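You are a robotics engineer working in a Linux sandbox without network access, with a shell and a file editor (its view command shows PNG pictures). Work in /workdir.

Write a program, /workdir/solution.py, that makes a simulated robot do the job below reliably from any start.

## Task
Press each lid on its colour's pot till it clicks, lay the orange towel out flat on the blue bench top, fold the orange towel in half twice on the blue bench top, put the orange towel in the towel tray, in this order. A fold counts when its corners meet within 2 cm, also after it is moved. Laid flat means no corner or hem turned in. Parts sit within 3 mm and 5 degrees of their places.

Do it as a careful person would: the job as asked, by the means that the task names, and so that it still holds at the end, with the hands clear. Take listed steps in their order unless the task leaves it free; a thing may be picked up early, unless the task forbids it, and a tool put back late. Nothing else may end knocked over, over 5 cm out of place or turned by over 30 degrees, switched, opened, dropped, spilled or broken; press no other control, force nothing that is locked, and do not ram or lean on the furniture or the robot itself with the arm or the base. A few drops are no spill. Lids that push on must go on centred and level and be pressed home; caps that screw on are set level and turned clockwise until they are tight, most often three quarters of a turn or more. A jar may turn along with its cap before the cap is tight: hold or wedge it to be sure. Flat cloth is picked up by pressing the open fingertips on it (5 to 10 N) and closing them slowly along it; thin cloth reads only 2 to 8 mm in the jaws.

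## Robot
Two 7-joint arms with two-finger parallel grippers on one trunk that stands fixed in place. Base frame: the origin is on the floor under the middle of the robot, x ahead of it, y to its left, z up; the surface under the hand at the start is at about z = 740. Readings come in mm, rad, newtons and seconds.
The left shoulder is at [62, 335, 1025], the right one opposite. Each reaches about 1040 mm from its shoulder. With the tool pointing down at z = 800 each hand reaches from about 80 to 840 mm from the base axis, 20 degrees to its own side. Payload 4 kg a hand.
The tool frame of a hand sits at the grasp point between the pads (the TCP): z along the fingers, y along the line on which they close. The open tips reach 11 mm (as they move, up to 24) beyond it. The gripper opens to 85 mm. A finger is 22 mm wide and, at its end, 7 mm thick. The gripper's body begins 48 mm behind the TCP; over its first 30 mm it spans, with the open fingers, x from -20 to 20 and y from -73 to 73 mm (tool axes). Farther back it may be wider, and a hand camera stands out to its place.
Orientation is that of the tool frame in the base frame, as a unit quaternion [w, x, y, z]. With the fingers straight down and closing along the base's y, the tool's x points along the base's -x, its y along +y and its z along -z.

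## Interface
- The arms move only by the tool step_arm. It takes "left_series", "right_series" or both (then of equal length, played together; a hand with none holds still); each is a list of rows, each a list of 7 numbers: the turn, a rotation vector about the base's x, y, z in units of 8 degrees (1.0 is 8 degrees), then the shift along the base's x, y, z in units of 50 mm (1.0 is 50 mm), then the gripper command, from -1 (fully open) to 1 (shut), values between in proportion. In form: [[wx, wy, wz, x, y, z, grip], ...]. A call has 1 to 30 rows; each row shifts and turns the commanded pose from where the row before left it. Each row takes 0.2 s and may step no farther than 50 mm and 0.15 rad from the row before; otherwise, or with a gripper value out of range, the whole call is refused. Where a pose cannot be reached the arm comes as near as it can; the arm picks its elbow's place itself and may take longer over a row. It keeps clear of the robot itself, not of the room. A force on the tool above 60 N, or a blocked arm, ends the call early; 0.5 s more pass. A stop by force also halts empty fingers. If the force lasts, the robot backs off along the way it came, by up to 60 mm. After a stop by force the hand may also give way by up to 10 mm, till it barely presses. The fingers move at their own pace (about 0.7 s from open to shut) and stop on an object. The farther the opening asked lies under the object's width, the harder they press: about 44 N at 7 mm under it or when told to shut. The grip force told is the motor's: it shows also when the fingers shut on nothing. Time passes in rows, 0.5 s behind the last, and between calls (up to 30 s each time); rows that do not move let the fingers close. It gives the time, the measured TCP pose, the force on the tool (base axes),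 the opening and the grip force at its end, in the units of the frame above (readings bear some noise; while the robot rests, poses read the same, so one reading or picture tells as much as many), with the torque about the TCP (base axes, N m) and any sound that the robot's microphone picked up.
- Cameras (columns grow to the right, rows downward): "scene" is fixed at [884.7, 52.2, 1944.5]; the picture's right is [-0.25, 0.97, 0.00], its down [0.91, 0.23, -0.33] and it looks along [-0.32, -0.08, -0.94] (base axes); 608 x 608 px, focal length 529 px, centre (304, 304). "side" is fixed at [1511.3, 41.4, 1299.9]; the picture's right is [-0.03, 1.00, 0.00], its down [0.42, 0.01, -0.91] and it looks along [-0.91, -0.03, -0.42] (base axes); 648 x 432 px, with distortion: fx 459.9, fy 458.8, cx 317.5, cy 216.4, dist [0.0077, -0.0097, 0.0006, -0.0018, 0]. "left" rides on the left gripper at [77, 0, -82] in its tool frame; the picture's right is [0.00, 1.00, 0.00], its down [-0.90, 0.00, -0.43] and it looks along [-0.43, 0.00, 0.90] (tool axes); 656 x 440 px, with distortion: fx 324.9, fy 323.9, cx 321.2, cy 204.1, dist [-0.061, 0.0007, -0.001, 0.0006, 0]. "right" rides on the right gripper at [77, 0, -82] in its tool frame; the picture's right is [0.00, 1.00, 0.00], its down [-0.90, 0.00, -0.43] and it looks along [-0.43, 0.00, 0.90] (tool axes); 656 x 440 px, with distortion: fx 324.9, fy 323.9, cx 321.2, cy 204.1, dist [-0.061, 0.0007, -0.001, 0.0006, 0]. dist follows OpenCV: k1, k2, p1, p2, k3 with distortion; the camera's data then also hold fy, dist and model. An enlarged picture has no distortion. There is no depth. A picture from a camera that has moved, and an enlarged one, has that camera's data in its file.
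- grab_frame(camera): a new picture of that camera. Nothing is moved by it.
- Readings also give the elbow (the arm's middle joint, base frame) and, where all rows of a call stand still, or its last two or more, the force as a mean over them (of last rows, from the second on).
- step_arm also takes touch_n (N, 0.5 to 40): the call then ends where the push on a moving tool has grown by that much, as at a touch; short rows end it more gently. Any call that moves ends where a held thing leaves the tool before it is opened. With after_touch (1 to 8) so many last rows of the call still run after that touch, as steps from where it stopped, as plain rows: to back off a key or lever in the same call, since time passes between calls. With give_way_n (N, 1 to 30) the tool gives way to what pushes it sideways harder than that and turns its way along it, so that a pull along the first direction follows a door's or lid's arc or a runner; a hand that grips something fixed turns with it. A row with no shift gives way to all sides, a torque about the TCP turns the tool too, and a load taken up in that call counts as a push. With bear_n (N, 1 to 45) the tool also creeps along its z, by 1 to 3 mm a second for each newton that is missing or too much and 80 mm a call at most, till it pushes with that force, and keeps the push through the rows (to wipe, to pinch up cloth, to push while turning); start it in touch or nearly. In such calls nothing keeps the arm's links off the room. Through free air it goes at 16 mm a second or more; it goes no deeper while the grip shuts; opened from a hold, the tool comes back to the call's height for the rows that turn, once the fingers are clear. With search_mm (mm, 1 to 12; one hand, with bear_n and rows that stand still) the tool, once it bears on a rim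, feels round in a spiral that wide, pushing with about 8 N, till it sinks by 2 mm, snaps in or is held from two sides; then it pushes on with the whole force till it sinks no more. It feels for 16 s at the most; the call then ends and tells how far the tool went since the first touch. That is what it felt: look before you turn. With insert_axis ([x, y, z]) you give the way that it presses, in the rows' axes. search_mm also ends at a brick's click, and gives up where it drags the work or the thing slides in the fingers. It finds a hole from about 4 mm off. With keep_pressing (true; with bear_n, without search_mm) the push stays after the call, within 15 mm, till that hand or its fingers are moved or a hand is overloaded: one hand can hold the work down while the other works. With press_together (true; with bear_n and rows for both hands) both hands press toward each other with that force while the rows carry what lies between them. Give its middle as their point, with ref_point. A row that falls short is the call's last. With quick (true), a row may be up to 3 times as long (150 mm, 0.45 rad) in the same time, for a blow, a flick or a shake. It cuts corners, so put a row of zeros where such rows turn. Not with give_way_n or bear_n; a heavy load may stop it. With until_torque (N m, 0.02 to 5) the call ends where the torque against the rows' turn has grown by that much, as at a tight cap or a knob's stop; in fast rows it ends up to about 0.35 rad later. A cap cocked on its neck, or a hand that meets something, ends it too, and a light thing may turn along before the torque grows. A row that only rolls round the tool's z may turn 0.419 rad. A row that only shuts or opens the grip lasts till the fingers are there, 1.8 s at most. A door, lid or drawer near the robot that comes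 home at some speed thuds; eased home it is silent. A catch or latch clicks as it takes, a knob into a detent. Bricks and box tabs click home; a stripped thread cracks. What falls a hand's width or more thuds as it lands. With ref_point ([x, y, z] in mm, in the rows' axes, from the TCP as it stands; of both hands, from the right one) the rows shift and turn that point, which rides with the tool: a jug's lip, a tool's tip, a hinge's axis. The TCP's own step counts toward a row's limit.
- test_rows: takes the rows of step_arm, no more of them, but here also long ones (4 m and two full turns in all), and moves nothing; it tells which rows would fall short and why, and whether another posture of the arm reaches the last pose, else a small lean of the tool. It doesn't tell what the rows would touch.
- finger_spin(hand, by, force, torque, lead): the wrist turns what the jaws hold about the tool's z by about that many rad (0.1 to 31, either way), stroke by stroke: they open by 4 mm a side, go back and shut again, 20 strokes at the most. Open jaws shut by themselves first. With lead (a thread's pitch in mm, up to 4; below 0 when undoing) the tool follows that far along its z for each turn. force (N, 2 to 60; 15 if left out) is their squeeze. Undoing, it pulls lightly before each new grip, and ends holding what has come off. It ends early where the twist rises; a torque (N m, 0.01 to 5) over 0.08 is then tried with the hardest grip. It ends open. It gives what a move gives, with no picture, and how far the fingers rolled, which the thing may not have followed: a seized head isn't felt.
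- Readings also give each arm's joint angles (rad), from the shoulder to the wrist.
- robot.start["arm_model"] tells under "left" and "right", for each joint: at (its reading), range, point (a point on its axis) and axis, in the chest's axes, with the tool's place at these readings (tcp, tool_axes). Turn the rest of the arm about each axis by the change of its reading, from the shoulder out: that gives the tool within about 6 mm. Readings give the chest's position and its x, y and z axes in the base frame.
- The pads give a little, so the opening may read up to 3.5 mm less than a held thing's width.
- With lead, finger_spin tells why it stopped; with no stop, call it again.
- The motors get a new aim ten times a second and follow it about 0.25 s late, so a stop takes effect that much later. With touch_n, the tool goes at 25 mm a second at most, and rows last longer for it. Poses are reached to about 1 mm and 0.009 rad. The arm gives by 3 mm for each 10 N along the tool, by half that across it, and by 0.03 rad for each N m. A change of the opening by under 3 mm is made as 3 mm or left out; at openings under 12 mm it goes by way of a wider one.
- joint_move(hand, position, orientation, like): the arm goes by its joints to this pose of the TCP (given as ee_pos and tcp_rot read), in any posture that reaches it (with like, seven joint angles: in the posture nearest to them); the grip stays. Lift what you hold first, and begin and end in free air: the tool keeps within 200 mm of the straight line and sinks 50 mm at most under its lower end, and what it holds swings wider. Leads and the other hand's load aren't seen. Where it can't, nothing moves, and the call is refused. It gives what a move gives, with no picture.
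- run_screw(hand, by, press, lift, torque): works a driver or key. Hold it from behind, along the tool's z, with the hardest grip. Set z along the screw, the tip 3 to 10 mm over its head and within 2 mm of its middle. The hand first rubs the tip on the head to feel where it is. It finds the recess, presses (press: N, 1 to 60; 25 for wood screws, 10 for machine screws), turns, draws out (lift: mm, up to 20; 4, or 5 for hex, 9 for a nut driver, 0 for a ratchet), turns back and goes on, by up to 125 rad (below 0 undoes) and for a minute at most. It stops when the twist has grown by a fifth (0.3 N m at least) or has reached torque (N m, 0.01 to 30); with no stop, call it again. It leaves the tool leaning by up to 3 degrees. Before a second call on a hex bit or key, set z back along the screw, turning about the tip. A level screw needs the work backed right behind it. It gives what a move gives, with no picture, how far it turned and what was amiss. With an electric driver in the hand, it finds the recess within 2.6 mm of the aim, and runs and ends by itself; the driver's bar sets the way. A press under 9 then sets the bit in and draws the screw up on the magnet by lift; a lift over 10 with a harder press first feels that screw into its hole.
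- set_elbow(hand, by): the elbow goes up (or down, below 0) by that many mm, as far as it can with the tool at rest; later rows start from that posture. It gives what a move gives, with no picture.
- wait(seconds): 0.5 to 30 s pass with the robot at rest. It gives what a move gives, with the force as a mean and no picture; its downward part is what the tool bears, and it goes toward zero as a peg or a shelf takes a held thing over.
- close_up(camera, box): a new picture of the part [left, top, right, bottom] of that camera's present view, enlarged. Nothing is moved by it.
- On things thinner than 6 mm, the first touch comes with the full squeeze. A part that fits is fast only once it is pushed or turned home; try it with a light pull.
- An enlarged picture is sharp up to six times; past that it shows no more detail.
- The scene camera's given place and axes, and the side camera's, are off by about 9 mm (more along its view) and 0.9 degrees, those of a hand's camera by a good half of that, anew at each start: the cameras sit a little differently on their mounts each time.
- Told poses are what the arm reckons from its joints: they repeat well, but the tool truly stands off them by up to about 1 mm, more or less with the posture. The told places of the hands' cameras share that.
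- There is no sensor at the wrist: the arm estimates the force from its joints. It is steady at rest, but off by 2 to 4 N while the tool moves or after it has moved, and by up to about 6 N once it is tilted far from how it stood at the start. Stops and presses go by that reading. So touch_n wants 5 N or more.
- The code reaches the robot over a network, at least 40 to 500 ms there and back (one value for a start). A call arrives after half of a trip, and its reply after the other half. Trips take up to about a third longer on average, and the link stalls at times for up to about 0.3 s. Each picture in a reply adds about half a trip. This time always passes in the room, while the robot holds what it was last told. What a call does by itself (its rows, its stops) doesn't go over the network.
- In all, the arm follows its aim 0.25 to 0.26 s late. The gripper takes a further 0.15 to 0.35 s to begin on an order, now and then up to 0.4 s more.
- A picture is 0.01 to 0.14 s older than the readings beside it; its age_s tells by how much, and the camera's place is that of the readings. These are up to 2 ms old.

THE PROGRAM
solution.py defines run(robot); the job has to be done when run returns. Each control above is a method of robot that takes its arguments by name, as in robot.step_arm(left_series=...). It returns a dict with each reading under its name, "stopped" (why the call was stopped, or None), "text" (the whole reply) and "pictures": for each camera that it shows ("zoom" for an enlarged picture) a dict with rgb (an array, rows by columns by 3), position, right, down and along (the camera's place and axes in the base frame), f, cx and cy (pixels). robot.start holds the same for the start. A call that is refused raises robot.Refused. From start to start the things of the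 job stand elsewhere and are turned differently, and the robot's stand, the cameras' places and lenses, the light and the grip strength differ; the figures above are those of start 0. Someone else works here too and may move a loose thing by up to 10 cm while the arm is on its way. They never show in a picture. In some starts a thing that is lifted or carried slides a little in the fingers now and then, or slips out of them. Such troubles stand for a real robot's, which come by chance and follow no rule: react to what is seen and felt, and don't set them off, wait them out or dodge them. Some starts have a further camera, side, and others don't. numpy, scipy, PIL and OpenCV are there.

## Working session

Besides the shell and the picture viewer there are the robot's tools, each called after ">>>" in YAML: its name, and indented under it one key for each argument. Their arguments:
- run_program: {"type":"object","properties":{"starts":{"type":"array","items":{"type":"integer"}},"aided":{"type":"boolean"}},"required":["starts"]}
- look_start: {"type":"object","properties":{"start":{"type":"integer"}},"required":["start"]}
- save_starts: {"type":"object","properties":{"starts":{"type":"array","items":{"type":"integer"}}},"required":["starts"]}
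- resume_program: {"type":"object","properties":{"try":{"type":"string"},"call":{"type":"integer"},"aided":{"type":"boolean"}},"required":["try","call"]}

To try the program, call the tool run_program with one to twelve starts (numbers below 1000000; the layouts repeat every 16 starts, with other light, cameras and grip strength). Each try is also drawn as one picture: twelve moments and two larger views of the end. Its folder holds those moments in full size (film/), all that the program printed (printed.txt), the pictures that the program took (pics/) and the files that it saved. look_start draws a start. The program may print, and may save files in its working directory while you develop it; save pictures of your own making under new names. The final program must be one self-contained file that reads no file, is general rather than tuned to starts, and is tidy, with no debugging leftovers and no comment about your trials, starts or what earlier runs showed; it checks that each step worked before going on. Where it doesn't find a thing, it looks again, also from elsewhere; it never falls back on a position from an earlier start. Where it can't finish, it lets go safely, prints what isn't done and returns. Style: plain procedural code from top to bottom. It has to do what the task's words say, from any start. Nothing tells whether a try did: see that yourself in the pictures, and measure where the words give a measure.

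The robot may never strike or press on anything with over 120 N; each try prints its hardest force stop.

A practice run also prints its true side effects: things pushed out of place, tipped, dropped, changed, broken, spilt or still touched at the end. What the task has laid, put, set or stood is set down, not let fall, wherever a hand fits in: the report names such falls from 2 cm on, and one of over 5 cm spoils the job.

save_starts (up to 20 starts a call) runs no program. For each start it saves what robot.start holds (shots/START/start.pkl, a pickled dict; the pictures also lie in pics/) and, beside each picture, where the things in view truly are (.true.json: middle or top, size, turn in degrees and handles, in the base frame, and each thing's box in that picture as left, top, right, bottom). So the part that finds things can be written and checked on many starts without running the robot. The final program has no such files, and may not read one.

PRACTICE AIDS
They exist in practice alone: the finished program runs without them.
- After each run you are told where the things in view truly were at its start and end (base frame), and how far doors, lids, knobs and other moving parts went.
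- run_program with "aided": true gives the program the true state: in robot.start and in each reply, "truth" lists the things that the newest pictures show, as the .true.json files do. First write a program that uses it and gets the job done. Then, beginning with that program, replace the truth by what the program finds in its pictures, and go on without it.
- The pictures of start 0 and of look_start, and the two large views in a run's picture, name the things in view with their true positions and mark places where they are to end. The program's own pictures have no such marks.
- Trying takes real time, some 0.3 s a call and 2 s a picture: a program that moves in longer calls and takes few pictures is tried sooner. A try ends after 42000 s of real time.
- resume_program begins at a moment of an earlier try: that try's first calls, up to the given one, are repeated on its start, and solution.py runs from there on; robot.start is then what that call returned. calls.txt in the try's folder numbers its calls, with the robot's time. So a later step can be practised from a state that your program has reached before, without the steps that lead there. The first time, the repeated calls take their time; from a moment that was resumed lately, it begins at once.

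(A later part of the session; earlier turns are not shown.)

```bash
cd /workdir && python3 dev/story.py '113_start157' | cut -c1-250 | tail -32; for s in 156 160 162 163 158 165; do echo $s; grep -n "grab.*take_edges" runs/113_start$s/trace.txt | cut -d: -f2 | awk '{printf "%s:%s ", $1, substr($4,7,1)}'; echo; done
```

```text
152 t237 tray [570 155] 4 [300 240]
155 t241 strip 370.0 [-419 26]
   163 overview hems 92 205 sides 159 99 diag 100 246 top 799.0 open 0.27  [1, 27, 1, 1]
163 t263 ACTION 0 []
   172 t290 pinch l c1@33 flaw 1.1 w 4.3 lean 28 tw 172
   188 overview hems 57 69 sides 142 264 diag 208 198 top 808.0 open 0.23  [4, 11, 18, 1]
188 t336 ACTION 0 []
   196 t351 pinch r c1@21 flaw 1.6 w 4.3 lean 0 tw -180
201 t367 keeper right False 4.3 [0.7, 0.7]
   211 overview hems 98 36 sides 207 139 diag 225 115 top 821.0 open 0.22  [50, 13, 28, 1]
211 t386 ACTION 0 []
   221 t412 pinch l c3@60 flaw 0.8 w 3.1 lean 16 tw -3
226 t428 keeper left True 2.9 [2.1, 1.9]
   234 t450 pinch r c0@18 flaw 2.0 w 1.9 lean 0 tw -90
   taut False 391 
   243 raise_elbow<lay_as_triangle<take_hem_by_ left hand out of reach, approached as far as the arm can: row 1
   246 peaks [('0.4', '0.07', '328'), ('0.9', '0.42', '385'), ('1.7', '-0.32', '23')]
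   254 overview hems 225 27 sides 219 243 diag 238 249 top 791.0 open 0.42  [1, 5, 21, 26]
      shape [694 -156] 73 [308.7 212.6] [32.9 148.4] [35.5 11.1 39.9 1.1] 5.8
254 t495 ACTION 0 [[(([535, -230]), 0.5), (([721, -343]), 2.0)]]
   260 t520 pinch l c1@22 flaw  w 2.4 lean 8 tw -176
   260 t520 pinch r c0@39 flaw  w 2.4 lean 2 tw 0
   taut True 208 
   274 overview hems 268 286 sides 319 355 diag 424 446 top 749.0 open 0.77  [-101, -93, 1, 1]
      shape [533 -214] -2 [320.5 282.9] [7.9 5.4] [4.9 1.1 3 1.9] 1.4
274 t556 ACTION draw
   284 overview hems 290 284 sides 429 436 diag 527 511 top 751.0 open 0.98  [1, 5, 1, 1]
      shape [610 -205] 3 [427 286] [4.6 10.2] [3.9 0.6 5.7 1.6] 1.7
287 t588 STAGE flat
   300 cross<travel stopped in row 2 (right hand): the held thing left the tool; the commanded pose is now the measured one
   301 raise_elbow<travel<park left hand out of reach, approached as far as the arm can: row 1
   302 raise_elbow<travel<park right hand out of reach, approached as far as the arm can: row 1
156
266:r 268:l 278:r 280:l 287:r 295:r 297:l 
160
247:r 249:l 259:r 261:l 268:r 278:r 280:l 287:r 297:r 299:l 364:l 372:l 
162
253:r 255:l 262:r 264:l 271:r 278:r 280:l 287:r 297:r 299:l 314:r 316:l 326:r 328:l 335:r 342:r 344:l 351:r 359:r 361:l 426:l 432:l 439:l 446:l 453:l 
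163
278:r 280:l 288:r 290:l 355:l 362:l 
158
256:r 258:l 266:r 268:l 333:l 340:l 347:l 354:l 
165
258:r 260:l 267:r 269:l 334:l 341:l 
```

```bash
cd /workdir && ls && wc -l src/*.py && cat build.py && cat dev/expB.py
```

```text
build.py
dev
pics
runs
shots
solution.py
src
src_028
src_037
src_038
src_052
src_056
src_064
src_067
src_079
src_080
src_095
src_097
src_108
src_112
src_old1
start0
v
  228 src/10_motion.py
   79 src/20_seeing.py
  274 src/30_lids.py
  110 src/35_bench.py
  198 src/40_towelsight.py
  282 src/50_handling.py
  243 src/60_spread.py
  279 src/70_fold.py
   24 src/90_run.py
 1717 total
"""build.py [final] [runfile]: joins src/*.py into solution.py"""
import sys,glob,re
final='final' in sys.argv
alt=[a for a in sys.argv[1:] if a.endswith('.py')]
files=sorted(glob.glob('/workdir/src/[0-9]*.py'))
text=''.join(open(f).read() for f in files)+''.join('\n\n'+open(f).read() for f in alt)
if final: text=''.join(l for l in text.splitlines(True) if not l.rstrip().endswith('#dev'))
else: text=text.replace('import cv2\n',"import sys; sys.path.insert(0,'/workdir/dev')\nfrom tracer import Trace\nnote=lambda *a:None\nimport cv2\n",1)
open('/workdir/solution.py','w').write(text)
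compile(text,'solution.py','exec'); print(len(text.splitlines()),'lines')
TOWEL_TIME = 480
def report(tag):
    for t in state['reply'].get('truth', []):
        if t['name'] == 'orange towel':
            o = np.array(t['own_corners']); d = lambda i, j: round(length(o[i] - o[j]))
            note('REPORT', tag, 'hems', d(0, 1), d(3, 2), 'sides', d(0, 3), d(1, 2), 'diag', d(0, 2), d(1, 3), 'top', t['top_z'], 'open', t['lies_open'], np.round(o - [0, 0, 740]).astype(int).tolist())
    if tag in ('eased','hanging','station'): side_view()
_move=move
def move(*a,**k):
    if state['reply']['time']>state.get('deadline',1e9)+40:
        state['deadline']=1e9; raise Trouble('hard stop')
    return _move(*a,**k)
```

```bash
cd /workdir && cat src/70_fold.py
```

```text
# ---------------------------------------------------------------- folding it and putting it away

FOLDED_ONCE = np.array([TOWEL_WIDTH, TOWEL_LENGTH / 2])
FOLDED_TWICE = np.array([TOWEL_LENGTH / 2, TOWEL_WIDTH / 2])
GRIP_MARGIN = 20.0                   # between a hold on a crease and the towel's edge
EDGE_DEPTH = 40.0                    # how far in from its side the folded towel is held
TOWEL_TIME = 2500.0                  # seconds after which no fresh attempt at the towel is begun

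# Ways to leave a hold, as steps outward, upward and in the opening: tipping its ridge over, or letting it sink.
TIPPING = ((5, 0, 10), (10, 1, 20), (15, 2, 30), (22, 5, 30), (29, 9, 30), (34, 16, 30), (36, 32, 30), (36, 60, 30))
SINKING = ((4, 0, 10), (9, 0, 20), (14, 0, 30), (19, 0, 40), (19, 4, 40), (19, 12, 40), (19, 24, 40), (19, 40, 40))

# The way of the holds in the second fold, with a look between its stretches: to the left, height, lag of the left hand.
FOLD_PATH = (((-148, 264, 11), (-24, 238, 11), (20, 216, 11), (62, 172, 11)), ((94, 134, 11), (92, 126, 10), (56, 82, 6)),
             ((26, 42, 2), (-11, 9, 0)))

# The way of the hold into the tray: its place along and across the tray, its height, and how the towel then lies turned.
TRAY_PATH = ((-76, -90, 62, 50), (-68, -30, 44, 42), (-45, 35, 34, 30), (10, 59, 30, 10), (66, 60, 28, -4), (78, 60, 13, -6))


def neatly_folded(shape, sizes, slack=0):
    """Whether the layers lie on each other so well that they cover hardly more than one of them does."""
    excess = shape["sizes"] - sizes
    return max(-excess.min() - 20, excess.max() - 5, *(shape["ends"] - 15), *(shape["gaps"] - 14), 4 * shape["stray"] - 16) < slack


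def corners_meet(plan):
    """Whether the four corners of the twice folded towel lie within 2 cm of each other.

    Where they do not, they make steps in its outline, or one layer sticks out and widens the hems' end.
    """
    shape = shape_of(plan)
    points = plan["outline"] @ np.column_stack([shape["along"], left_of(shape["along"])])
    end = points[points[:, 0] < points[:, 0].min() + 50]
    stack = end[end[:, 1] < end[:, 1].min() + 60]
    steps = length(stack[np.argmin(stack @ [5, 1])] - stack[np.argmin(stack @ [1, 5])])
    note('meet', round(steps, 1), round(np.ptp(end[:, 1]), 1))  #dev
    return neatly_folded(shape, FOLDED_TWICE, 18) and steps < 23.5 and np.ptp(end[:, 1]) < FOLDED_TWICE[1] + 9.5


def leave_holds(ways):
    """Lets go with each hand by its steps, in its outward direction."""
    tracks = [[leant_out(hand, shifted(aim[hand], [*(way * outward), rise], opening)) for way, rise, opening in steps]
              for hand, (outward, steps) in ways.items()]
    move(*[dict(zip(ways, poses)) for poses in zip(*tracks)])
    report('released')  #dev


def take_middle(plan, shape):
    """Pinches the flat towel at both ends of its middle line; tells whether it has them.

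    The stripe near that line serves as a mark, which each hand finds again from close by.
    """
    along, line = shape["along"], left_of(shape["along"])
    ends = {hand: shape["centre"] + SIDE[hand] * line * (TOWEL_WIDTH / 2 - GRIP_MARGIN) for hand in HANDS}
    to_stripe = np.mean([on_stripe(plan, end, along) - end for end in ends.values()], axis=0)

    def grips():
        return {hand: (end, -along, -SIDE[hand] * line) for hand, end in ends.items()}

    hover(pressing_poses(grips(), PINCH_OPENING))
    seen = {hand: plan_of(snap(hand)) for hand in HANDS}
    if not all(undisturbed(plan, close_plan) for close_plan in seen.values()):
        return False
    note('middle', np.round(to_stripe, 1), [np.round(on_stripe(seen[hand], end + to_stripe, along) - to_stripe - end, 1) for hand, end in ends.items()])  #dev
    ends = {hand: on_stripe(seen[hand], end + to_stripe, along) - to_stripe for hand, end in ends.items()}
    return pinch(grips(), 8)


def fold_across(plan):
    """Folds the flat towel hem to hem, with the crease away from the robot; gives its plan."""
    for _ in range(3):
        shape = shape_of(plan)
        if not lies_flat(shape):
            break
        if take_middle(plan, shape):
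            toward_left_arm = np.clip(-20 - state["middle"], 0, max(0, state["half width"] - 167))
            crease, span = strip_place(max(232, 560 - state["near"]), toward_left_arm), held_line()[1]
            path = laying_path(crease, heading(0), TOWEL_LENGTH / 2 - 8)
            hoist(path[0][0], path[0][1] + 18, span, 90)
            carry(both_holding(*path[0], span), {"rows": 3}, step=20)
            carry(*[both_holding(*station, span) for station in path[1:]], step=18)
            leave_holds(dict.fromkeys(HANDS, (heading(0), TIPPING)))
            return overview(430, crease - [100, 0])
        plan = overview()
    raise Lost


def sweep_poses(hand, edge, inward, depth, yaw, pile):
    """Poses that keep a fingertip `depth` in from an edge, on cloth `pile` high, while the other sweeps in on the bench.

    The hand leans along the edge only where its reach demands it, as the lowest layer slips under a slanting fingertip.
    """
    along, widest = left_of(inward), min(depth + 16, OPEN)
    for slant in sorted(range(-40, 41, 2), key=abs):
        poses = []
        for width in np.linspace(widest, 0, round(widest / 4) + 1):
            tilt = min(6, np.degrees(np.arctan(pile / (width + 7))))
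            at = tips_pose(edge + (depth - width / 2) * inward, 0, yaw, width, slant * along + tilt * inward)
            poses.append(shifted(at, [0, 0, 11 * (np.sin(np.radians(abs(slant))) - np.sin(np.radians(length(at[3:5])))) - 2]))
        if all(within_reach(hand, at) for at in (shifted(poses[0], [0, 0, 45]), shifted(poses[-1], [0, 0, EASING]))):
            return poses
    raise Lost


def holds_all_layers(hand, inward, thickest):
    """Whether the hand squeezes its cloth flat and has left no layer lying on the bench outside its fingers."""
    outside_fingers = patch(fingertips(hand)[:2], unit(tool_axes(aim[hand])[:2, 0]), range(-2, 13, 2), -inward, range(18, 27, 2))
    seen = share(plan_of(snap(hand)), "orange", outside_fingers)
    note('layers', hand, thickness(hand), round(seen, 2))  #dev
    return has_cloth(hand) and thickness(hand) < thickest and seen < 0.3


def take_edges(plan, edges, line, thickest):
    """Takes all layers of the towel at an edge with each hand and lifts them a little; tells whether it has them.

    Loose layers do not follow a pinch from above, so one fingertip pins them and the other sweeps them up against it.
    """
    empty = list(edges)
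    for count in range(3):
        hover({hand: sweep_poses(hand, *edges[hand])[0] for hand in empty})
        seen = {hand: plan_of(snap(hand), BENCH + 3) for hand in empty}
        if plan and not count and not all(undisturbed(plan, close_plan) for close_plan in seen.values()):
            return False
        if "right" in edges and not count:
            note('edge was', np.round(edges['right'][0], 1))  #dev
            edges["right"] = (edge_near(seen["right"], *edges["right"][:2], 20), *edges["right"][1:])
            note('edge is', np.round(edges['right'][0], 1))  #dev
        tracks = {hand: sweep_poses(hand, *edges[hand]) for hand in empty}
        touch_down({hand: tracks[hand][0] for hand in empty}, 12)
        report('down')  #dev
        rows = max(len(tracks[hand]) for hand in empty)
        move({"rows": 4}, *[{hand: shifted(tracks[hand][max(0, len(tracks[hand]) - left)], [0, 0, aim[hand][2] - tracks[hand][0][2]])
                             for hand in empty} for left in range(rows - 1, 0, -1)], bear_n=10)
        report('shut')  #dev
        ease_up({hand: (edges[hand][0], None, -SIDE[hand] * line) for hand in empty}, thickest)
        move({hand: leant_out(hand, shifted(aim[hand], [0, 0, BENCH + 32 - fingertips(hand)[2]])) for hand in edges}, step=10)
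        report('eased')  #dev
        empty = [hand for hand in edges if not holds_all_layers(hand, edges[hand][1], thickest + 0.7 + count)]
        if not empty:
            return True
        move({hand: shifted(aim[hand], [0, 0, -24]) for hand in edges}, step=10)
        for hand in empty if count < 2 else edges:
            leave_holds({hand: (-edges[hand][1], SINKING)})
            move({hand: press_ridge(hand, -edges[hand][1])}, step=20)
    return False


def press_ridge(hand, outward):
    """Presses down what is left of a hold on an edge, from where the hand has left it; gives a pose to rise to."""
    above = shifted(aim[hand], 14 * outward)
    low = shifted(above, [0, 0, BENCH + 1 - fingertips(hand)[2]])
    move({hand: shifted(aim[hand], [*(8 * outward), -16])}, {hand: shifted(low, [0, 0, 5]), "step": 6}, {hand: low}, {"rows": 2}, step=20)
    note('press', reading(hand, 'ft_force'), fingertips(hand))  #dev
    report('pressed')  #dev
    return above


def turned(vector, angle):
    return vector[0] * heading(angle) + vector[1] * heading(angle + 90)


def side_holds(holds, corner, angle, way, height, lag):
    """Poses that hold the towel's side `way` to the left of where it would lie with its corner at that place and angle.

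    The left hand has the stiff first crease, which bends in a wider arc, so it stays lower and lags by an angle.
    """
    places = {hand: corner + turned([0, way], angle) + turned(hold, angle - lag) for hand, hold in holds.items()}
    heights = {"right": height, "left": height - np.interp(height, (20, 110), (0, 29))}
    return kept_apart(places, lambda hand, lean: holding(hand, places[hand], heights[hand], -SIDE[hand] * heading(angle - lag), lean))


def free_corner(expected, angle):
    """Place and angle of the hems' corner of the lower half, as the right hand sees it past the cloth that it holds."""
    plan = plan_of(snap("right"))
    start, line, scatter = fit_line(np.array([edge_near(plan, expected + way * heading(angle), heading(angle + 90), 70)
                                              for way in (40, 60, 80, 100)]))
    on_side = start + (expected - start) @ line * line
    corner = edge_near(plan, on_side + 20 * left_of(line), line, 40) - 20 * left_of(line)
    note('corner', np.round(corner), round(angle_of(line), 1), round(scatter, 1))  #dev
    return (corner, angle_of(line)) if scatter < 3 and line @ heading(angle) > 0.94 else (expected, angle)


def lay_doubled(holds, start, start_angle):
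    """Lays the hanging towel's lower half down to the left, then comes back and puts the held corners on the free ones."""
    corner, angle = np.array([start[0], state["middle"] - 17]), 0
    way, _, lag = FOLD_PATH[0][0]
    carry(*[side_holds(holds, start + part * (corner + [0, way] - start), (1 - part) * start_angle, 0, 40 + part * 242, part * lag)
            for part in np.linspace(0.2, 1, 5)], {"rows": 3}, step=30)
    report('hanging')  #dev
    for index, stations in enumerate(FOLD_PATH):
        if index:
            corner, angle = free_corner(corner, angle)
        carry(*[side_holds(holds, corner, angle, *station) for station in stations], step=16)
        report('station')  #dev
    leave_holds({"right": (heading(angle - 90), SINKING)})
    above = press_ridge("right", heading(angle - 90))
    leave_holds({"left": (heading(angle), TIPPING)})
    move({"right": above}, step=20)
    report('after press')  #dev
    return corner + turned(FOLDED_TWICE / 2, angle)


def fold_again(plan):
    """Folds the doubled towel side to side, with the crease to the left; gives its plan."""
    for count in range(4):
        shape = shape_of(plan)
        if not neatly_folded(shape, FOLDED_ONCE, 20 if count else 5):
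            break
        angle = wrap(angle_of(shape["along"]) + 90, 180)
        line, across = heading(angle), heading(angle + 90)
        hem, crease = (nearest(shape["corners"], shape["centre"] + way * line - 110 * across, 200) for way in (-100, 100))
        edges = {"right": (hem + 14 * line, across, EDGE_DEPTH, angle + 180, 2),
                 "left": (crease + (GRIP_MARGIN + 6) * across, heading(angle + 188), 22, angle + 98, 2)}
        if take_edges(None if count else plan, edges, line, 5.4):
            hem = edges["right"][0] - 14 * line
            holds = {hand: turned(fingertips(hand)[:2] - hem, -angle) for hand in HANDS}
            plan = overview(400, lay_doubled(holds, hem, angle))
            note('STAGE fold2')  #dev
            if corners_meet(plan) and not corner_stands_up(shape_of(plan)):
                return plan
            break
        plan = overview(430, shape["centre"])
    raise Lost


def draw_into_tray(angle):
    """Draws the held towel, which lies at that angle, over the bench and the tray's rim; hanging, its layers would part."""
    centre, along, _ = state["tray"]
    tray_angle = angle_of(along)
    start = np.array([*turned(fingertips("left")[:2] - centre, -tray_angle), 30, angle - tray_angle])
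    at_wall = np.array([min(-72, start[0] / 2 - 33), -165, 58, 50])
    carry(*[{"left": holding("left", centre + turned(place, tray_angle), height, -heading(tray_angle + turn))}
            for *place, height, turn in ((2 * start + at_wall) / 3, at_wall, *TRAY_PATH)], step=14)
    report('laid')  #dev
    leave_holds({"left": (along, SINKING)})


def put_in_tray(plan):
    """Takes the folded towel into the tray by the corner where its creases meet, and checks that it lies there as neatly."""
    find_tray([state["tray"][0]] + tray_spots())
    for count in range(4):
        shape = shape_of(plan)
        along, angle = shape["along"], angle_of(shape["along"])
        edge = nearest(shape["corners"], shape["centre"] + turned(FOLDED_TWICE / 2, angle), 200) - 27 * left_of(along)
        if take_edges(None if count else plan, {"left": (edge, -along, 32, angle + 90, 4)}, along, 12):
            draw_into_tray(angle)
            plan = overview(400, state["tray"][0], BENCH + 6)
            if corners_meet(plan) and max(outside("tray", point) for point in plan["outline"]) < 3:
                return
            break
        plan = overview(400, shape["centre"])
        if not corners_meet(plan):
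            break
    raise Lost


def see_to_towel():
    """Spreads, folds and puts away the towel, beginning again wherever a step has gone wrong."""
    find_free_strip()
    state["deadline"] = state["reply"]["time"] + TOWEL_TIME
    stacked = False
    while state["reply"]["time"] < state["deadline"]:
        plan = spread_towel(stacked)
        note('STAGE flat')  #dev
        try:
            plan = fold_across(plan)
            note('STAGE fold1')  #dev
            plan = fold_again(plan)
            put_in_tray(plan)
            note('STAGE tray')  #dev
            return
        except Lost:
            note('LOST', __import__('traceback').format_exc().split('File')[-2:])  #dev
            put_down()
            stacked = True
    raise Trouble("the towel did not come out neatly folded")
```

```bash
cd /workdir && cat src/10_motion.py src/20_seeing.py
```

```text
"""Caps the four paint pots, then spreads the towel, folds it twice and lays it in the tray.

Lengths are in mm and angles in degrees, in the base frame. A pose of a hand is an array of seven:
the place of its TCP (3), the lean of its fingers toward x and y (2), its yaw and its opening.
"""
import cv2
import numpy as np
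from scipy.optimize import least_squares
from scipy.spatial.transform import Rotation

HANDS = ("left", "right")
SIDE = {"left": 1, "right": -1}
OTHER = {"left": "right", "right": "left"}
SHOULDER = {"left": np.array([62.0, 335.0, 1025.0]), "right": np.array([62.0, -335.0, 1025.0])}
UPPER_ARM, FOREARM, HAND_LENGTH = 421.0, 314.0, 310.0
FINGERS_DOWN = np.diag([-1.0, 1.0, -1.0])
CAMERA_PLACE = np.array([77.0, 0.0, -82.0])
SIGHT_LINE = np.array([-0.391, 0.0, 0.921])   # through a hand camera's picture, a little above its middle
UP = np.array([0.0, 0.0, 1.0])
BENCH = 740.0
OPEN, FINGER_WIDTH = 85.0, 22.0

state = {}   # the robot, its latest reply, and what has been found out about the room
aim = {}     # the pose that each hand was last brought to
mount = {}   # how each hand camera sits off its told place: a shift and a turn in tool axes


class Trouble(Exception):
    """The job cannot go on."""


# ---------------------------------------------------------------- geometry

def length(vector):
    return float(np.linalg.norm(vector))


def unit(vector):
    return np.asarray(vector, float) / max(length(vector), 1e-9)


def heading(angle):
    return np.array([np.cos(np.radians(angle)), np.sin(np.radians(angle))])


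def left_of(direction):
    return np.array([-direction[1], direction[0]])


def angle_of(vector):
    return float(np.degrees(np.arctan2(vector[1], vector[0])))


def wrap(angle, period=360):
    return (angle + period / 2) % period - period / 2


def bearing(hand, place):
    """The direction from the hand's shoulder to a place."""
    return angle_of(np.asarray(place)[:2] - SHOULDER[hand][:2])


def pose(place, z, yaw, opening, lean=(0, 0)):
    return np.array([place[0], place[1], z, lean[0], lean[1], yaw, opening], float)


def shifted(old, shift=(0, 0, 0), opening=None):
    new = old.copy()
    new[:len(shift)] += shift
    if opening is not None:
        new[6] = opening
    return new


def tool_axes(at):
    lean = Rotation.from_rotvec([at[4], -at[3], 0], degrees=True)
    return (lean * Rotation.from_euler("z", at[5], degrees=True)).as_matrix() @ FINGERS_DOWN


def tip_reach(opening):
    """How far the fingertips stand beyond the TCP."""
    return np.sqrt(57.15 ** 2 - (opening / 2 - 6) ** 2) - 32.85


def within_reach(hand, at):
    """Whether the arm gets there with its elbow up, neither stretched out nor too bent at the wrist."""
    fingers = tool_axes(at)[:, 2]
    wrist = at[:3] - HAND_LENGTH * fingers - SHOULDER[hand]
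    far = length(wrist)
    if not 260 < far < 712:
        return False
    bend = np.arccos((FOREARM ** 2 + far ** 2 - UPPER_ARM ** 2) / (2 * FOREARM * far))
    rise = np.arctan2(wrist[2], length(wrist[:2])) - bend
    forearm = np.append(unit(wrist[:2]) * np.cos(rise), np.sin(rise))
    return forearm @ fingers > np.cos(np.radians(103))


def leant_out(hand, at):
    """The pose with its fingers leant away from the shoulder, or toward it, as far as reaching it takes."""
    outward = heading(bearing(hand, at))
    for lean in sorted(range(-30, 80, 2), key=abs):
        new = shifted(at, [0, 0, 0, *(lean * outward)])
        if within_reach(hand, new):
            return new
    return at


# ---------------------------------------------------------------- motion

def reading(hand, name):
    return np.array(state["reply"][hand + "_" + name], float)


def measured_axes(hand):
    return Rotation.from_quat(np.roll(reading(hand, "tcp_rot"), -1)).as_matrix()


def adopt_measured_pose(hand):
    axes = measured_axes(hand)
    lean = unit(axes[:2, 2]) * np.degrees(np.arccos(np.clip(-axes[2, 2], -1, 1)))
    upright = Rotation.from_rotvec([-lean[1], lean[0], 0], degrees=True).as_matrix() @ axes
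    yaw = aim[hand][5] + wrap(angle_of(-upright[:, 0]) - aim[hand][5])
    aim[hand] = np.array([*reading(hand, "ee_pos"), *lean, yaw, aim[hand][6]])


def row_between(old, new):
    turn = Rotation.from_matrix(tool_axes(new) @ tool_axes(old).T).as_rotvec(degrees=True)
    grip = np.clip(1 - 2 * new[6] / OPEN, -1, 1)
    return [round(float(value), 6) for value in (*(turn / 8), *((new[:3] - old[:3]) / 50), grip)]


def move(*legs, step=45.0, **options):
    """Moves through the legs and tells whether the end was reached.

    A leg is a dict of poses by hand. It may also set its own "step" a row, or its least number of "rows".
    """
    hands = [hand for hand in HANDS if any(hand in leg for leg in legs)]
    track = [{hand: aim[hand] for hand in hands}]
    for leg in legs:
        start = track[-1]
        change = {hand: leg.get(hand, start[hand]) - start[hand] for hand in hands}
        rows = max(max(length(way[:3]) / leg.get("step", step), (length(way[3:5]) + abs(way[5])) / 8)
                   for way in change.values())
        rows = max(leg.get("rows", 1), int(np.ceil(rows - 1e-6)))
        for row in range(1, rows + 1):
            track.append({hand: shifted(start[hand], way[:6] * row / rows, start[hand][6] + way[6])
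                          for hand, way in change.items()})
    state["told"] = ""
    for first in range(0, len(track) - 1, 30):
        part = track[first:first + 31]
        series = {hand + "_series": [row_between(old[hand], new[hand]) for old, new in zip(part, part[1:])]
                  for hand in hands}
        state["reply"] = state["robot"].step_arm(**series, **options)
        state["told"] += state["reply"]["text"]
        aim.update(part[-1])
        cut_short = bool(state["reply"]["stopped"]) or "out of reach" in state["reply"]["text"]
        if cut_short:
            break
    for hand in HANDS:
        adopt_measured_pose(hand)
    return not cut_short


def set_opening(hands, opening):
    move({hand: shifted(aim[hand], opening=opening) for hand in hands})


def swing_to(hand, at):
    """Goes to a pose in free air by the joints, which also brings the elbow up."""
    posture = [-np.radians(bearing(hand, at)), 0.45, 0.0, 1.5, 0.0, 1.2, 0.0]
    orientation = np.roll(Rotation.from_matrix(tool_axes(at)).as_quat(), 1)
    try:
        state["reply"] = state["robot"].joint_move(
            hand=hand, position=at[:3].tolist(), orientation=orientation.tolist(), like=posture)
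    except state["robot"].Refused:
        return False
    aim[hand] = shifted(at, opening=aim[hand][6])
    adopt_measured_pose(hand)
    return length(aim[hand][:3] - at[:3]) < 10


def raise_elbow(hand):
    try:
        state["reply"] = state["robot"].set_elbow(hand=hand, by=200)
    except state["robot"].Refused:
        pass


def travel(hand, to, height=870.0):
    """Takes an empty hand to a pose, crossing the bench at a safe height; tells whether it got there."""
    def raised(at):
        return leant_out(hand, shifted(at, [0, 0, max(0.0, height - at[2])]))

    def cross():
        return move(*[{hand: raised(at)} for at in (aim[hand], to) if at[2] < height - 1], {hand: to})

    if cross():
        return True
    for arm in HANDS:
        raise_elbow(arm)
    if cross():
        return True
    move({hand: shifted(aim[hand], [0, 0, max(0.0, 930 - aim[hand][2])])})
    above = raised(shifted(to, [0, 0, max(0.0, 930 - to[2])]))
    return swing_to(hand, above) and move({hand: to})


def rest_pose(hand):
    place = SHOULDER[hand][:2] + [330, SIDE[hand] * 220]
    return pose(place, 1000, bearing(hand, place) + 180, OPEN)


def park(hand):
    if length(aim[hand][:3] - rest_pose(hand)[:3]) > 30:
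        travel(hand, rest_pose(hand))


def take_over(robot):
    """Starts both arms off from their resting places with the elbows up."""
    state.clear()
    state.update(robot=robot, reply=robot.start, told="", twist={})
    for hand in HANDS:
        aim[hand] = pose((0, 0), 0, 180, OPEN)
        mount[hand] = np.zeros(6)
        adopt_measured_pose(hand)
    for hand in HANDS:
        if not swing_to(hand, rest_pose(hand)):
            park(hand)


# ---------------------------------------------------------------- seeing

def view_pose(hand, target, distance, turn, slant):
    """The pose whose camera looks at a point from that distance and slant, as far as the arm's reach lets it."""
    outward = bearing(hand, target)
    for extra in range(0, 60, 3):
        lean = (23 - slant) * heading(outward + turn) + extra * heading(outward)
        at = pose((0, 0), 0, outward + 180 + turn, OPEN, lean)
        at[:3] = target - tool_axes(at) @ (CAMERA_PLACE + distance * SIGHT_LINE)
        if within_reach(hand, at):
            break
    return at


def view_from(camera, shift=(0, 0, 0), turn=(0, 0, 0)):
    """A new picture, with the camera's told place and axes put right by a shift and a turn."""
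    picture = state["robot"].grab_frame(camera=camera)["pictures"][camera]
    told_axes = np.column_stack([picture["right"], picture["down"], picture["along"]])
    smooth = cv2.GaussianBlur(picture["rgb"], (0, 0), 0.8).astype(np.float32) / 255
    return {
        "rgb": smooth, "hsv": cv2.cvtColor(smooth, cv2.COLOR_RGB2HSV),
        "place": np.array(picture["position"]) + shift, "axes": Rotation.from_rotvec(turn).as_matrix() @ told_axes,
        "lens": np.array([[picture["f"], 0, picture["cx"]],
                          [0, picture.get("fy", picture["f"]), picture["cy"]], [0, 0, 1]], float),
        "distortion": np.array(picture.get("dist", np.zeros(5)), float)}


def snap(hand):
    move({hand: aim[hand]})
    tool = measured_axes(hand)
    return dict(view_from(hand, tool @ mount[hand][:3], tool @ mount[hand][3:]), tool=tool)


def look(hand, place, z, distance, turn=0.0, slant=0.0):
    travel(hand, view_pose(hand, np.array([place[0], place[1], z]), distance, turn, slant))
    return snap(hand)


def on_level(view, pixels, z):
    """Where the rays through these pixels meet the level z."""
    flat = cv2.undistortPoints(np.reshape(pixels, (-1, 1, 2)).astype(float), view["lens"], view["distortion"])
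    rays = np.column_stack([flat[:, 0], np.ones(len(flat))]) @ view["axes"].T
    return view["place"][:2] + rays[:, :2] * (z - view["place"][2]) / np.minimum(rays[:, 2:], -0.05)


def to_pixels(view, points):
    local = (np.reshape(points, (-1, 3)) - view["place"]) @ view["axes"]
    flat = local[:, :2] / np.maximum(local[:, 2:], 1.0)
    square = np.minimum((flat ** 2).sum(1, keepdims=True), 3.0)
    k1, k2, p1, p2, k3 = view["distortion"]
    bent = flat * (1 + square * (k1 + square * (k2 + square * k3)) + 2 * flat @ [[p2], [p1]]) + square * [p2, p1]
    return bent * np.diag(view["lens"])[:2] + view["lens"][:2, 2]


def sample(view, image, points):
    """The values of an image of this view at some points of the room."""
    columns, rows = np.round(to_pixels(view, points)).astype(int).T
    return image[rows.clip(0, image.shape[0] - 1), columns.clip(0, image.shape[1] - 1)]


def outlines(mask, least_area):
    found = cv2.findContours(mask.astype(np.uint8), cv2.RETR_EXTERNAL, cv2.CHAIN_APPROX_NONE)[0]
    return [outline[:, 0] for outline in found if cv2.contourArea(outline) > least_area]


def tinted(hsv, hue, spread, least_saturation):
    return (np.abs(wrap(hsv[..., 0] - hue)) < spread) & (hsv[..., 1] > least_saturation) & (hsv[..., 2] > 0.1)


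def fit_circle(points):
    """Centre, radius and scatter of the circle through some points."""
    middle = points.mean(0)
    offsets = points - middle
    terms = np.column_stack([2 * offsets, np.ones(len(points))])
    centre = middle + np.linalg.lstsq(terms, (offsets ** 2).sum(1), rcond=None)[0][:2]
    radii = np.linalg.norm(points - centre, axis=1)
    return centre, radii.mean(), radii.std()
```

```bash
cd /workdir && cat src/35_bench.py src/40_towelsight.py
```

```text
# ---------------------------------------------------------------- the free strip of bench

TRAY_RIM, TRAY_HALF = BENCH + 35, np.array([150.0, 120.0])
RACK_HALF = np.array([152.0, 30.0])
PLAN_ORIGIN, PLAN_SHAPE = np.array([150, -650]), (900, 1400)


def disc_kernel(radius):
    return cv2.getStructuringElement(cv2.MORPH_ELLIPSE, (2 * radius + 1, 2 * radius + 1))


def look_down(hand, place, distance):
    """A view from straight above a place, its long side along x and the fingers out of the way."""
    park(OTHER[hand])
    target = place + [0, SIDE[hand] * distance / 10]
    return look(hand, target, BENCH, distance, -SIDE[hand] * 90 - bearing(hand, target))


def redrawn(view, z):
    """The level z of a view as seen from above at 1 mm a cell, rows along x and columns along y."""
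    rows, columns = (size // 5 for size in PLAN_SHAPE)
    cells = np.stack(np.mgrid[:rows, :columns], -1) * 5 + 2 + PLAN_ORIGIN
    pixels = to_pixels(view, np.dstack([cells, np.full((rows, columns), z)])).reshape(rows, columns, 2)
    return cv2.remap(view["rgb"], cv2.resize(pixels.astype(np.float32), PLAN_SHAPE[::-1]), None, cv2.INTER_LINEAR)


def largest_outline(mask, least_area):
    """The places round the largest patch of a redrawn view."""
    return max(outlines(mask, least_area), key=cv2.contourArea, default=np.zeros((0, 2)))[:, ::-1] + 1.0 * PLAN_ORIGIN


def box_round(points):
    """Centre, long axis (pointing ahead) and sizes of the smallest rectangle round some points."""
    centre, sizes, angle = cv2.minAreaRect(points.astype(np.float32))
    return np.array(centre), heading(wrap(angle + 90 * (sizes[0] < sizes[1]), 180)), np.sort(sizes)[::-1]


def tones(rgb):
    """How much bluer and how much lighter than the bench each cell is."""
    red, green, blue = np.moveaxis(np.log(rgb + 0.02), -1, 0)
    lit = rgb.max(-1) > 0.2
    bench = lit & (np.abs(blue - red - np.percentile((blue - red)[lit], 75)) < 0.08)
    return blue - red - np.median((blue - red)[bench]), green - np.median(green[bench])


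def find_tray(spots):
    """Looks down on these spots till it has the white tray squarely below the camera."""
    for distance in (520, 440):
        for spot in spots:
            for _ in range(3):
                blueness, lightness = tones(redrawn(look_down("left", spot, distance), TRAY_RIM))
                white = (np.abs(blueness + 0.39) < 0.31) & (lightness > np.maximum(-0.05, 0.2 + blueness))
                outline = largest_outline(cv2.morphologyEx(white.astype(np.uint8), cv2.MORPH_OPEN, disc_kernel(1)), 15000)
                if len(outline) == 0:
                    break
                centre, along, sizes = box_round(outline)
                note('tray', np.round(centre), round(angle_of(along)), np.round(sizes))  #dev
                if length(centre - spot) < 100 and np.abs(sizes - 2 * TRAY_HALF).max() < 14:
                    state["tray"] = (centre, along, TRAY_HALF)
                    return
                spot = centre
    raise Trouble("the tray was not found")


def find_near_edge():
    """Where the blue of the bench begins, coming from the robot."""
    for back in (60, 140, 0):
        spot = np.array([state["rack"][0][0] - back, state["middle"]])
        blueness, lightness = tones(redrawn(look_down("left", spot, 480), BENCH))
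        column = int(spot[1] - PLAN_ORIGIN[1])
        blue = ((np.abs(blueness) < 0.14) & (lightness > -0.5))[:, column - 150:column + 50].mean(1) > 0.6
        first = np.argmax(np.convolve(blue, np.ones(12), "valid") == 12)
        if 0 < first < state["rack"][0][0] - RACK_HALF[0] - PLAN_ORIGIN[0] + 10:
            return float(PLAN_ORIGIN[0] + first)
    raise Trouble("the bench's edge was not found")


def tray_spots():
    return [state["rack"][0] + offset for offset in ((70, 660), (70, 900), (300, 660), (70, 420), (300, 900))]


def find_free_strip():
    """Finds the strip between the pots' rack and the tray, and the bench's near edge."""
    pots = np.array(list(state["pots"].values()))
    state["rack"] = (pots.mean(0), np.linalg.svd(pots - pots.mean(0))[2][0], RACK_HALF)
    find_tray(tray_spots())
    bounds = [centre[1] + way * (half @ np.abs(along[::-1]))
              for (centre, along, half), way in ((state["rack"], 1), (state["tray"], -1))]
    state["middle"], state["half width"] = np.mean(bounds), np.ptp(bounds) / 2
    state["near"] = find_near_edge()
    note('strip', state['near'], np.round(bounds))  #dev


def strip_place(depth, aside=0.0):
    """A place on the free strip, that far in from the near edge."""
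    return np.array([state["near"] + depth, state["middle"] + aside])


def outside(box, place):
    """How far a place is outside the rack or the tray; below 0 inside."""
    centre, along, half_sizes = state[box]
    beyond = np.abs([(place - centre) @ along, (place - centre) @ left_of(along)]) - half_sizes
    return length(np.maximum(beyond, 0)) + min(beyond.max(), 0)


def room_at(place):
    """How far a place is from the rack, the tray's walls and the near edge."""
    return min(place[0] - state["near"] + 12, outside("rack", place), abs(outside("tray", place) + 3) - 3)


# ---------------------------------------------------------------- seeing the towel

TOWEL_LENGTH, TOWEL_WIDTH = 426.0, 294.0


def plan_of(view, z=BENCH + 2):
    """Where a view shows orange, where cloth (stripes included) and where bare ground, and the towel's outline."""
    rgb = redrawn(view, z)
    hsv = cv2.cvtColor(rgb, cv2.COLOR_RGB2HSV)
    orange = tinted(hsv, 19, 10, 0.45)
    if orange.any():
        hue, saturation, brightness = np.median(hsv[orange], axis=0)
        orange = tinted(hsv, hue, 7, max(0.45, 0.68 * saturation)) & (hsv[..., 2] > 0.33 * brightness)
    orange = cv2.morphologyEx(orange.astype(np.uint8), cv2.MORPH_OPEN, disc_kernel(2))
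    cloth = cv2.morphologyEx(orange, cv2.MORPH_CLOSE, disc_kernel(9))
    cloth = cv2.morphologyEx(cloth, cv2.MORPH_OPEN, disc_kernel(3))
    return {"orange": orange, "cloth": cloth, "bare": (cloth == 0) & (hsv[..., 2] > 0.25),
            "rgb": rgb,  #dev
            "outline": largest_outline(cloth, 2500)}


def share(plan, layer, places):
    """The part of some places at which a layer of the plan is set."""
    rows, columns = np.round(np.reshape(places, (-1, 2)) - PLAN_ORIGIN).astype(int).T
    return plan[layer][rows.clip(0, PLAN_SHAPE[0] - 1), columns.clip(0, PLAN_SHAPE[1] - 1)].mean()


def patch(origin, first, first_steps, second, second_steps):
    return [origin + a * first + b * second for a in first_steps for b in second_steps]


def evenly_spaced(outline):
    closed = np.vstack([outline, outline[:1]])
    closed[1:-1] = (closed[:-2] + closed[1:-1] + closed[2:]) / 3
    run = np.append(0, np.cumsum(np.linalg.norm(np.diff(closed, axis=0), axis=1)))
    return np.column_stack([np.interp(np.arange(0, run[-1]), run, closed[:, axis]) for axis in (0, 1)])


def fit_line(points):
    """A point on the line, its direction from the first point to the last, and the scatter about it."""
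    middle = points.mean(0)
    along, across = np.linalg.svd(points - middle, full_matrices=False)[2]
    return middle, along * np.sign(along @ (points[-1] - points[0])), np.std(points @ across)


def crossing(start, first, end, second):
    """Where the line from `start` along `first` meets that from `end` along `second`."""
    return start + first * np.linalg.solve(np.column_stack([first, -second]), end - start)[0]


def stripe_mismatch(plan, start, hem, side):
    """Near 0 where the cloth is plain along that hem and then shows one stripe running with it."""
    profile = np.array([share(plan, "orange", patch(start, hem, range(7, 45, 2), side, [way])) for way in range(60)])
    stripe = 24 + np.argmin(profile[24:48])
    return profile[stripe] + 1 - profile[5:stripe - 10].mean()


def corners_of(plan):
    """The points that stick out of the towel's outline, those most like a corner of its own first.

    Each has its tip, the directions of its hem and side, and a flaw: under 1 for a corner that is square,
    has straight edges, lies clear on the bench and shows the first stripe along its hem.
    """
    if len(plan["outline"]) == 0:
        return []
    points = evenly_spaced(plan["outline"])
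    before, after = np.roll(points, 28, 0), np.roll(points, -28, 0)
    bulge = np.linalg.norm(points - (before + after) / 2, axis=1)
    corners = []
    for index in np.argsort(-bulge):
        if bulge[index] < 9:
            break
        nearby = np.take(bulge, range(index - 20, index + 21), mode="wrap")
        if bulge[index] < nearby.max() or not share(plan, "cloth", (before[index] + after[index]) / 2):
            continue
        (start, first, wobble), (end, second, waver) = (
            fit_line(np.take(points, index + way * np.arange(7, 52), 0, mode="wrap")) for way in (1, -1))
        skew = abs(np.degrees(np.arccos(np.clip(first @ second, -1, 1))) - 90)
        tip = points[index]
        if skew < 40:
            tip = crossing(start, first, end, second)
        mismatch, hem, side = min(((stripe_mismatch(plan, tip, hem, side), hem, side)
                                   for hem, side in ((first, second), (second, first))), key=lambda fit: fit[0])
        around = patch(tip, hem, range(0, 41, 8), side, [-8]) + patch(tip, side, range(0, 41, 8), hem, [-8])
        flaws = [skew / 20, max(wobble, waver) / 2.2, length(tip - points[index]) / 9, mismatch / 0.5,
                 (1 - share(plan, "bare", around)) / 0.4, 1.5 * (tip[0] < state["near"] + 6)]
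        corners.append({"tip": tip if length(tip - points[index]) < 9 else points[index], "hem": hem, "side": side,
                        "inward": unit(hem + side), "flaw": max(flaws), "woven": max(flaws) < 1.3})
        corners[-1]['flaws'] = np.round(flaws, 2)  #dev
    return sorted(corners, key=lambda corner: corner["flaw"])


def hem_end(plan, corner):
    """Follows a hem from its corner along the outline; gives its other end, or None if too little of it is bare."""
    points = evenly_spaced(plan["outline"])
    start = np.argmin(np.linalg.norm(points - corner["tip"], axis=1))
    track = max((np.take(points, start + way * np.arange(350), 0, mode="wrap") for way in (1, -1)),
                key=lambda track: (track[40] - track[0]) @ corner["hem"])
    for end in range(60, 330):
        back = unit(track[end - 55] - track[end])
        if unit(track[end] - track[end + 12]) @ back < np.cos(np.radians(40)):
            break
    sense = np.sign(left_of(corner["hem"]) @ corner["side"])
    stretches = [(track[way], unit(track[way + 50] - track[way])) for way in range(20, end - 80, 20)]
    striped = [stripe_mismatch(plan, place, hem, sense * left_of(hem)) < 0.5 for place, hem in stretches]
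    tip, side = track[end + 4], -sense * left_of(back)
    if not 215 < length(tip - corner["tip"]) < TOWEL_WIDTH + 14 or np.mean(striped) < 0.8:
        return None
    return {"tip": tip, "hem": back, "side": side, "inward": unit(back + side), "flaw": 2.0, "woven": True}


def bare_hems(plan):
    """The hems that lie open to the hands, the best first, each as its clean corner and its other end."""
    corners = corners_of(plan)
    hems = []
    for corner in corners:
        end = hem_end(plan, corner) if corner["flaw"] < 1.2 else None
        if end:
            match = [other for other in corners if length(other["tip"] - end["tip"]) < 16 and other["flaw"] < 1]
            hems.append((corner, match[0] if match and match[0]["hem"] @ end["hem"] > 0.8 else end))
    return sorted(hems, key=lambda hem: 20 * (hem[0]["flaw"] + hem[1]["flaw"]) - length(hem[0]["tip"] - hem[1]["tip"]))


def shape_of(plan):
    """The four-sided figure that the towel's edges make.

    It has a centre, a long axis, sizes and corners; `gaps` tells how far the cloth stays short of each corner,
    `ends` how much the lengths of facing edges differ, and `stray` how crooked the worst edge is.
    """
    points = evenly_spaced(plan["outline"])
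    centre, along, sizes = box_round(points)
    edges = []
    for outward, half in zip((along, left_of(along), -along, -left_of(along)), np.tile(sizes / 2, 2)):
        ahead, aside = (points - centre) @ outward, (points - centre) @ left_of(outward)
        abreast = np.abs(aside) < 0.7 * (sizes.sum() / 2 - half)
        on_edge = abreast & (ahead > min(half / 2, ahead[abreast].max() - 10))
        edges.append(fit_line(points[on_edge][np.argsort(aside[on_edge])]))
    corners = np.array([crossing(*edge[:2], *following[:2]) for edge, following in zip(edges, edges[1:] + edges[:1])])
    lengths = np.linalg.norm(corners - np.roll(corners, -1, 0), axis=1).reshape(2, 2)
    shape = {"centre": corners.mean(0), "along": unit(corners[0] - corners[1] + corners[3] - corners[2]),
             "sizes": lengths.mean(0), "ends": np.ptp(lengths, axis=0), "corners": corners,
             "gaps": np.linalg.norm(points - corners[:, None], axis=2).min(1), "stray": max(edge[2] for edge in edges)}
    note('shape', np.round(shape['centre']), round(angle_of(shape['along'])), *[np.round(shape[k], 1) for k in ('sizes', 'ends', 'gaps', 'stray')])  #dev
    return shape


def on_stripe(plan, place, across):
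    """The place moved along `across` onto the middle of the stripe beside it."""
    ways = np.arange(-20, 21)
    pale = [1.001 - share(plan, "orange", patch(place, across, [way], left_of(across), range(-10, 11, 2)))
            for way in ways]
    return place + across * np.average(ways, weights=pale)


def edge_near(plan, place, inward, reach):
    """The place moved along `inward`, by `reach` at most, onto the edge of the cloth; as it is where none shows."""
    covered = [share(plan, "cloth", patch(place, inward, [way], left_of(inward), range(-8, 9, 2))) > 0.5
               for way in range(-reach, reach)]
    return place + inward * (np.argmax(covered) - reach if np.argmax(covered) else 0)


def undisturbed(plan, close_plan):
    """Whether a closer look shows the towel where the plan has it."""
    roomy = {"cloth": cv2.dilate(plan["cloth"], disc_kernel(12))}
    note('undisturbed', len(close_plan['outline']) and round(share(roomy, 'cloth', close_plan['outline']), 3))  #dev
    return len(close_plan["outline"]) > 0 and share(roomy, "cloth", close_plan["outline"]) > 0.9


def corner_stands_up(shape):
    """Whether the near right corner is curled up: seen at a slant from behind, it then sticks out past the hem."""
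    along = shape["along"]
    corner = min(shape["corners"], key=lambda corner: corner @ (along + left_of(along)))
    park("left")
    outline = plan_of(look("right", corner, BENCH, 260, angle_of(along) - bearing("right", corner), 55))["outline"] - corner
    past_hem = np.max(-outline[np.abs(outline @ left_of(along) - 15) < 25] @ along, initial=0)
    note('past hem', round(past_hem, 1))  #dev
    report('slant')  #dev
    return past_hem > 16


def overview(distance=520.0, expected=None, z=BENCH + 2):
    """A plan of the whole towel, wherever it lies."""
    spots = [strip_place(*spot) for spot in ((230, 0), (230, 200), (230, -200), (430, 0), (230, 400), (230, -400))]
    for spot in spots if expected is None else [expected] + spots:
        for _ in range(3):
            plan = plan_of(look_down("left" if spot[1] > -120 else "right", spot, distance), z)
            if len(plan["outline"]) == 0:
                break
            seen = (plan["outline"].min(0) + plan["outline"].max(0)) / 2
            if abs(seen[1] - spot[1]) < 35 and abs(seen[0] - spot[0]) < 120:
                break
            spot = seen
        if len(plan["outline"]):
            report('overview')  #dev
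            return plan
    raise Trouble("the towel was not found")
```

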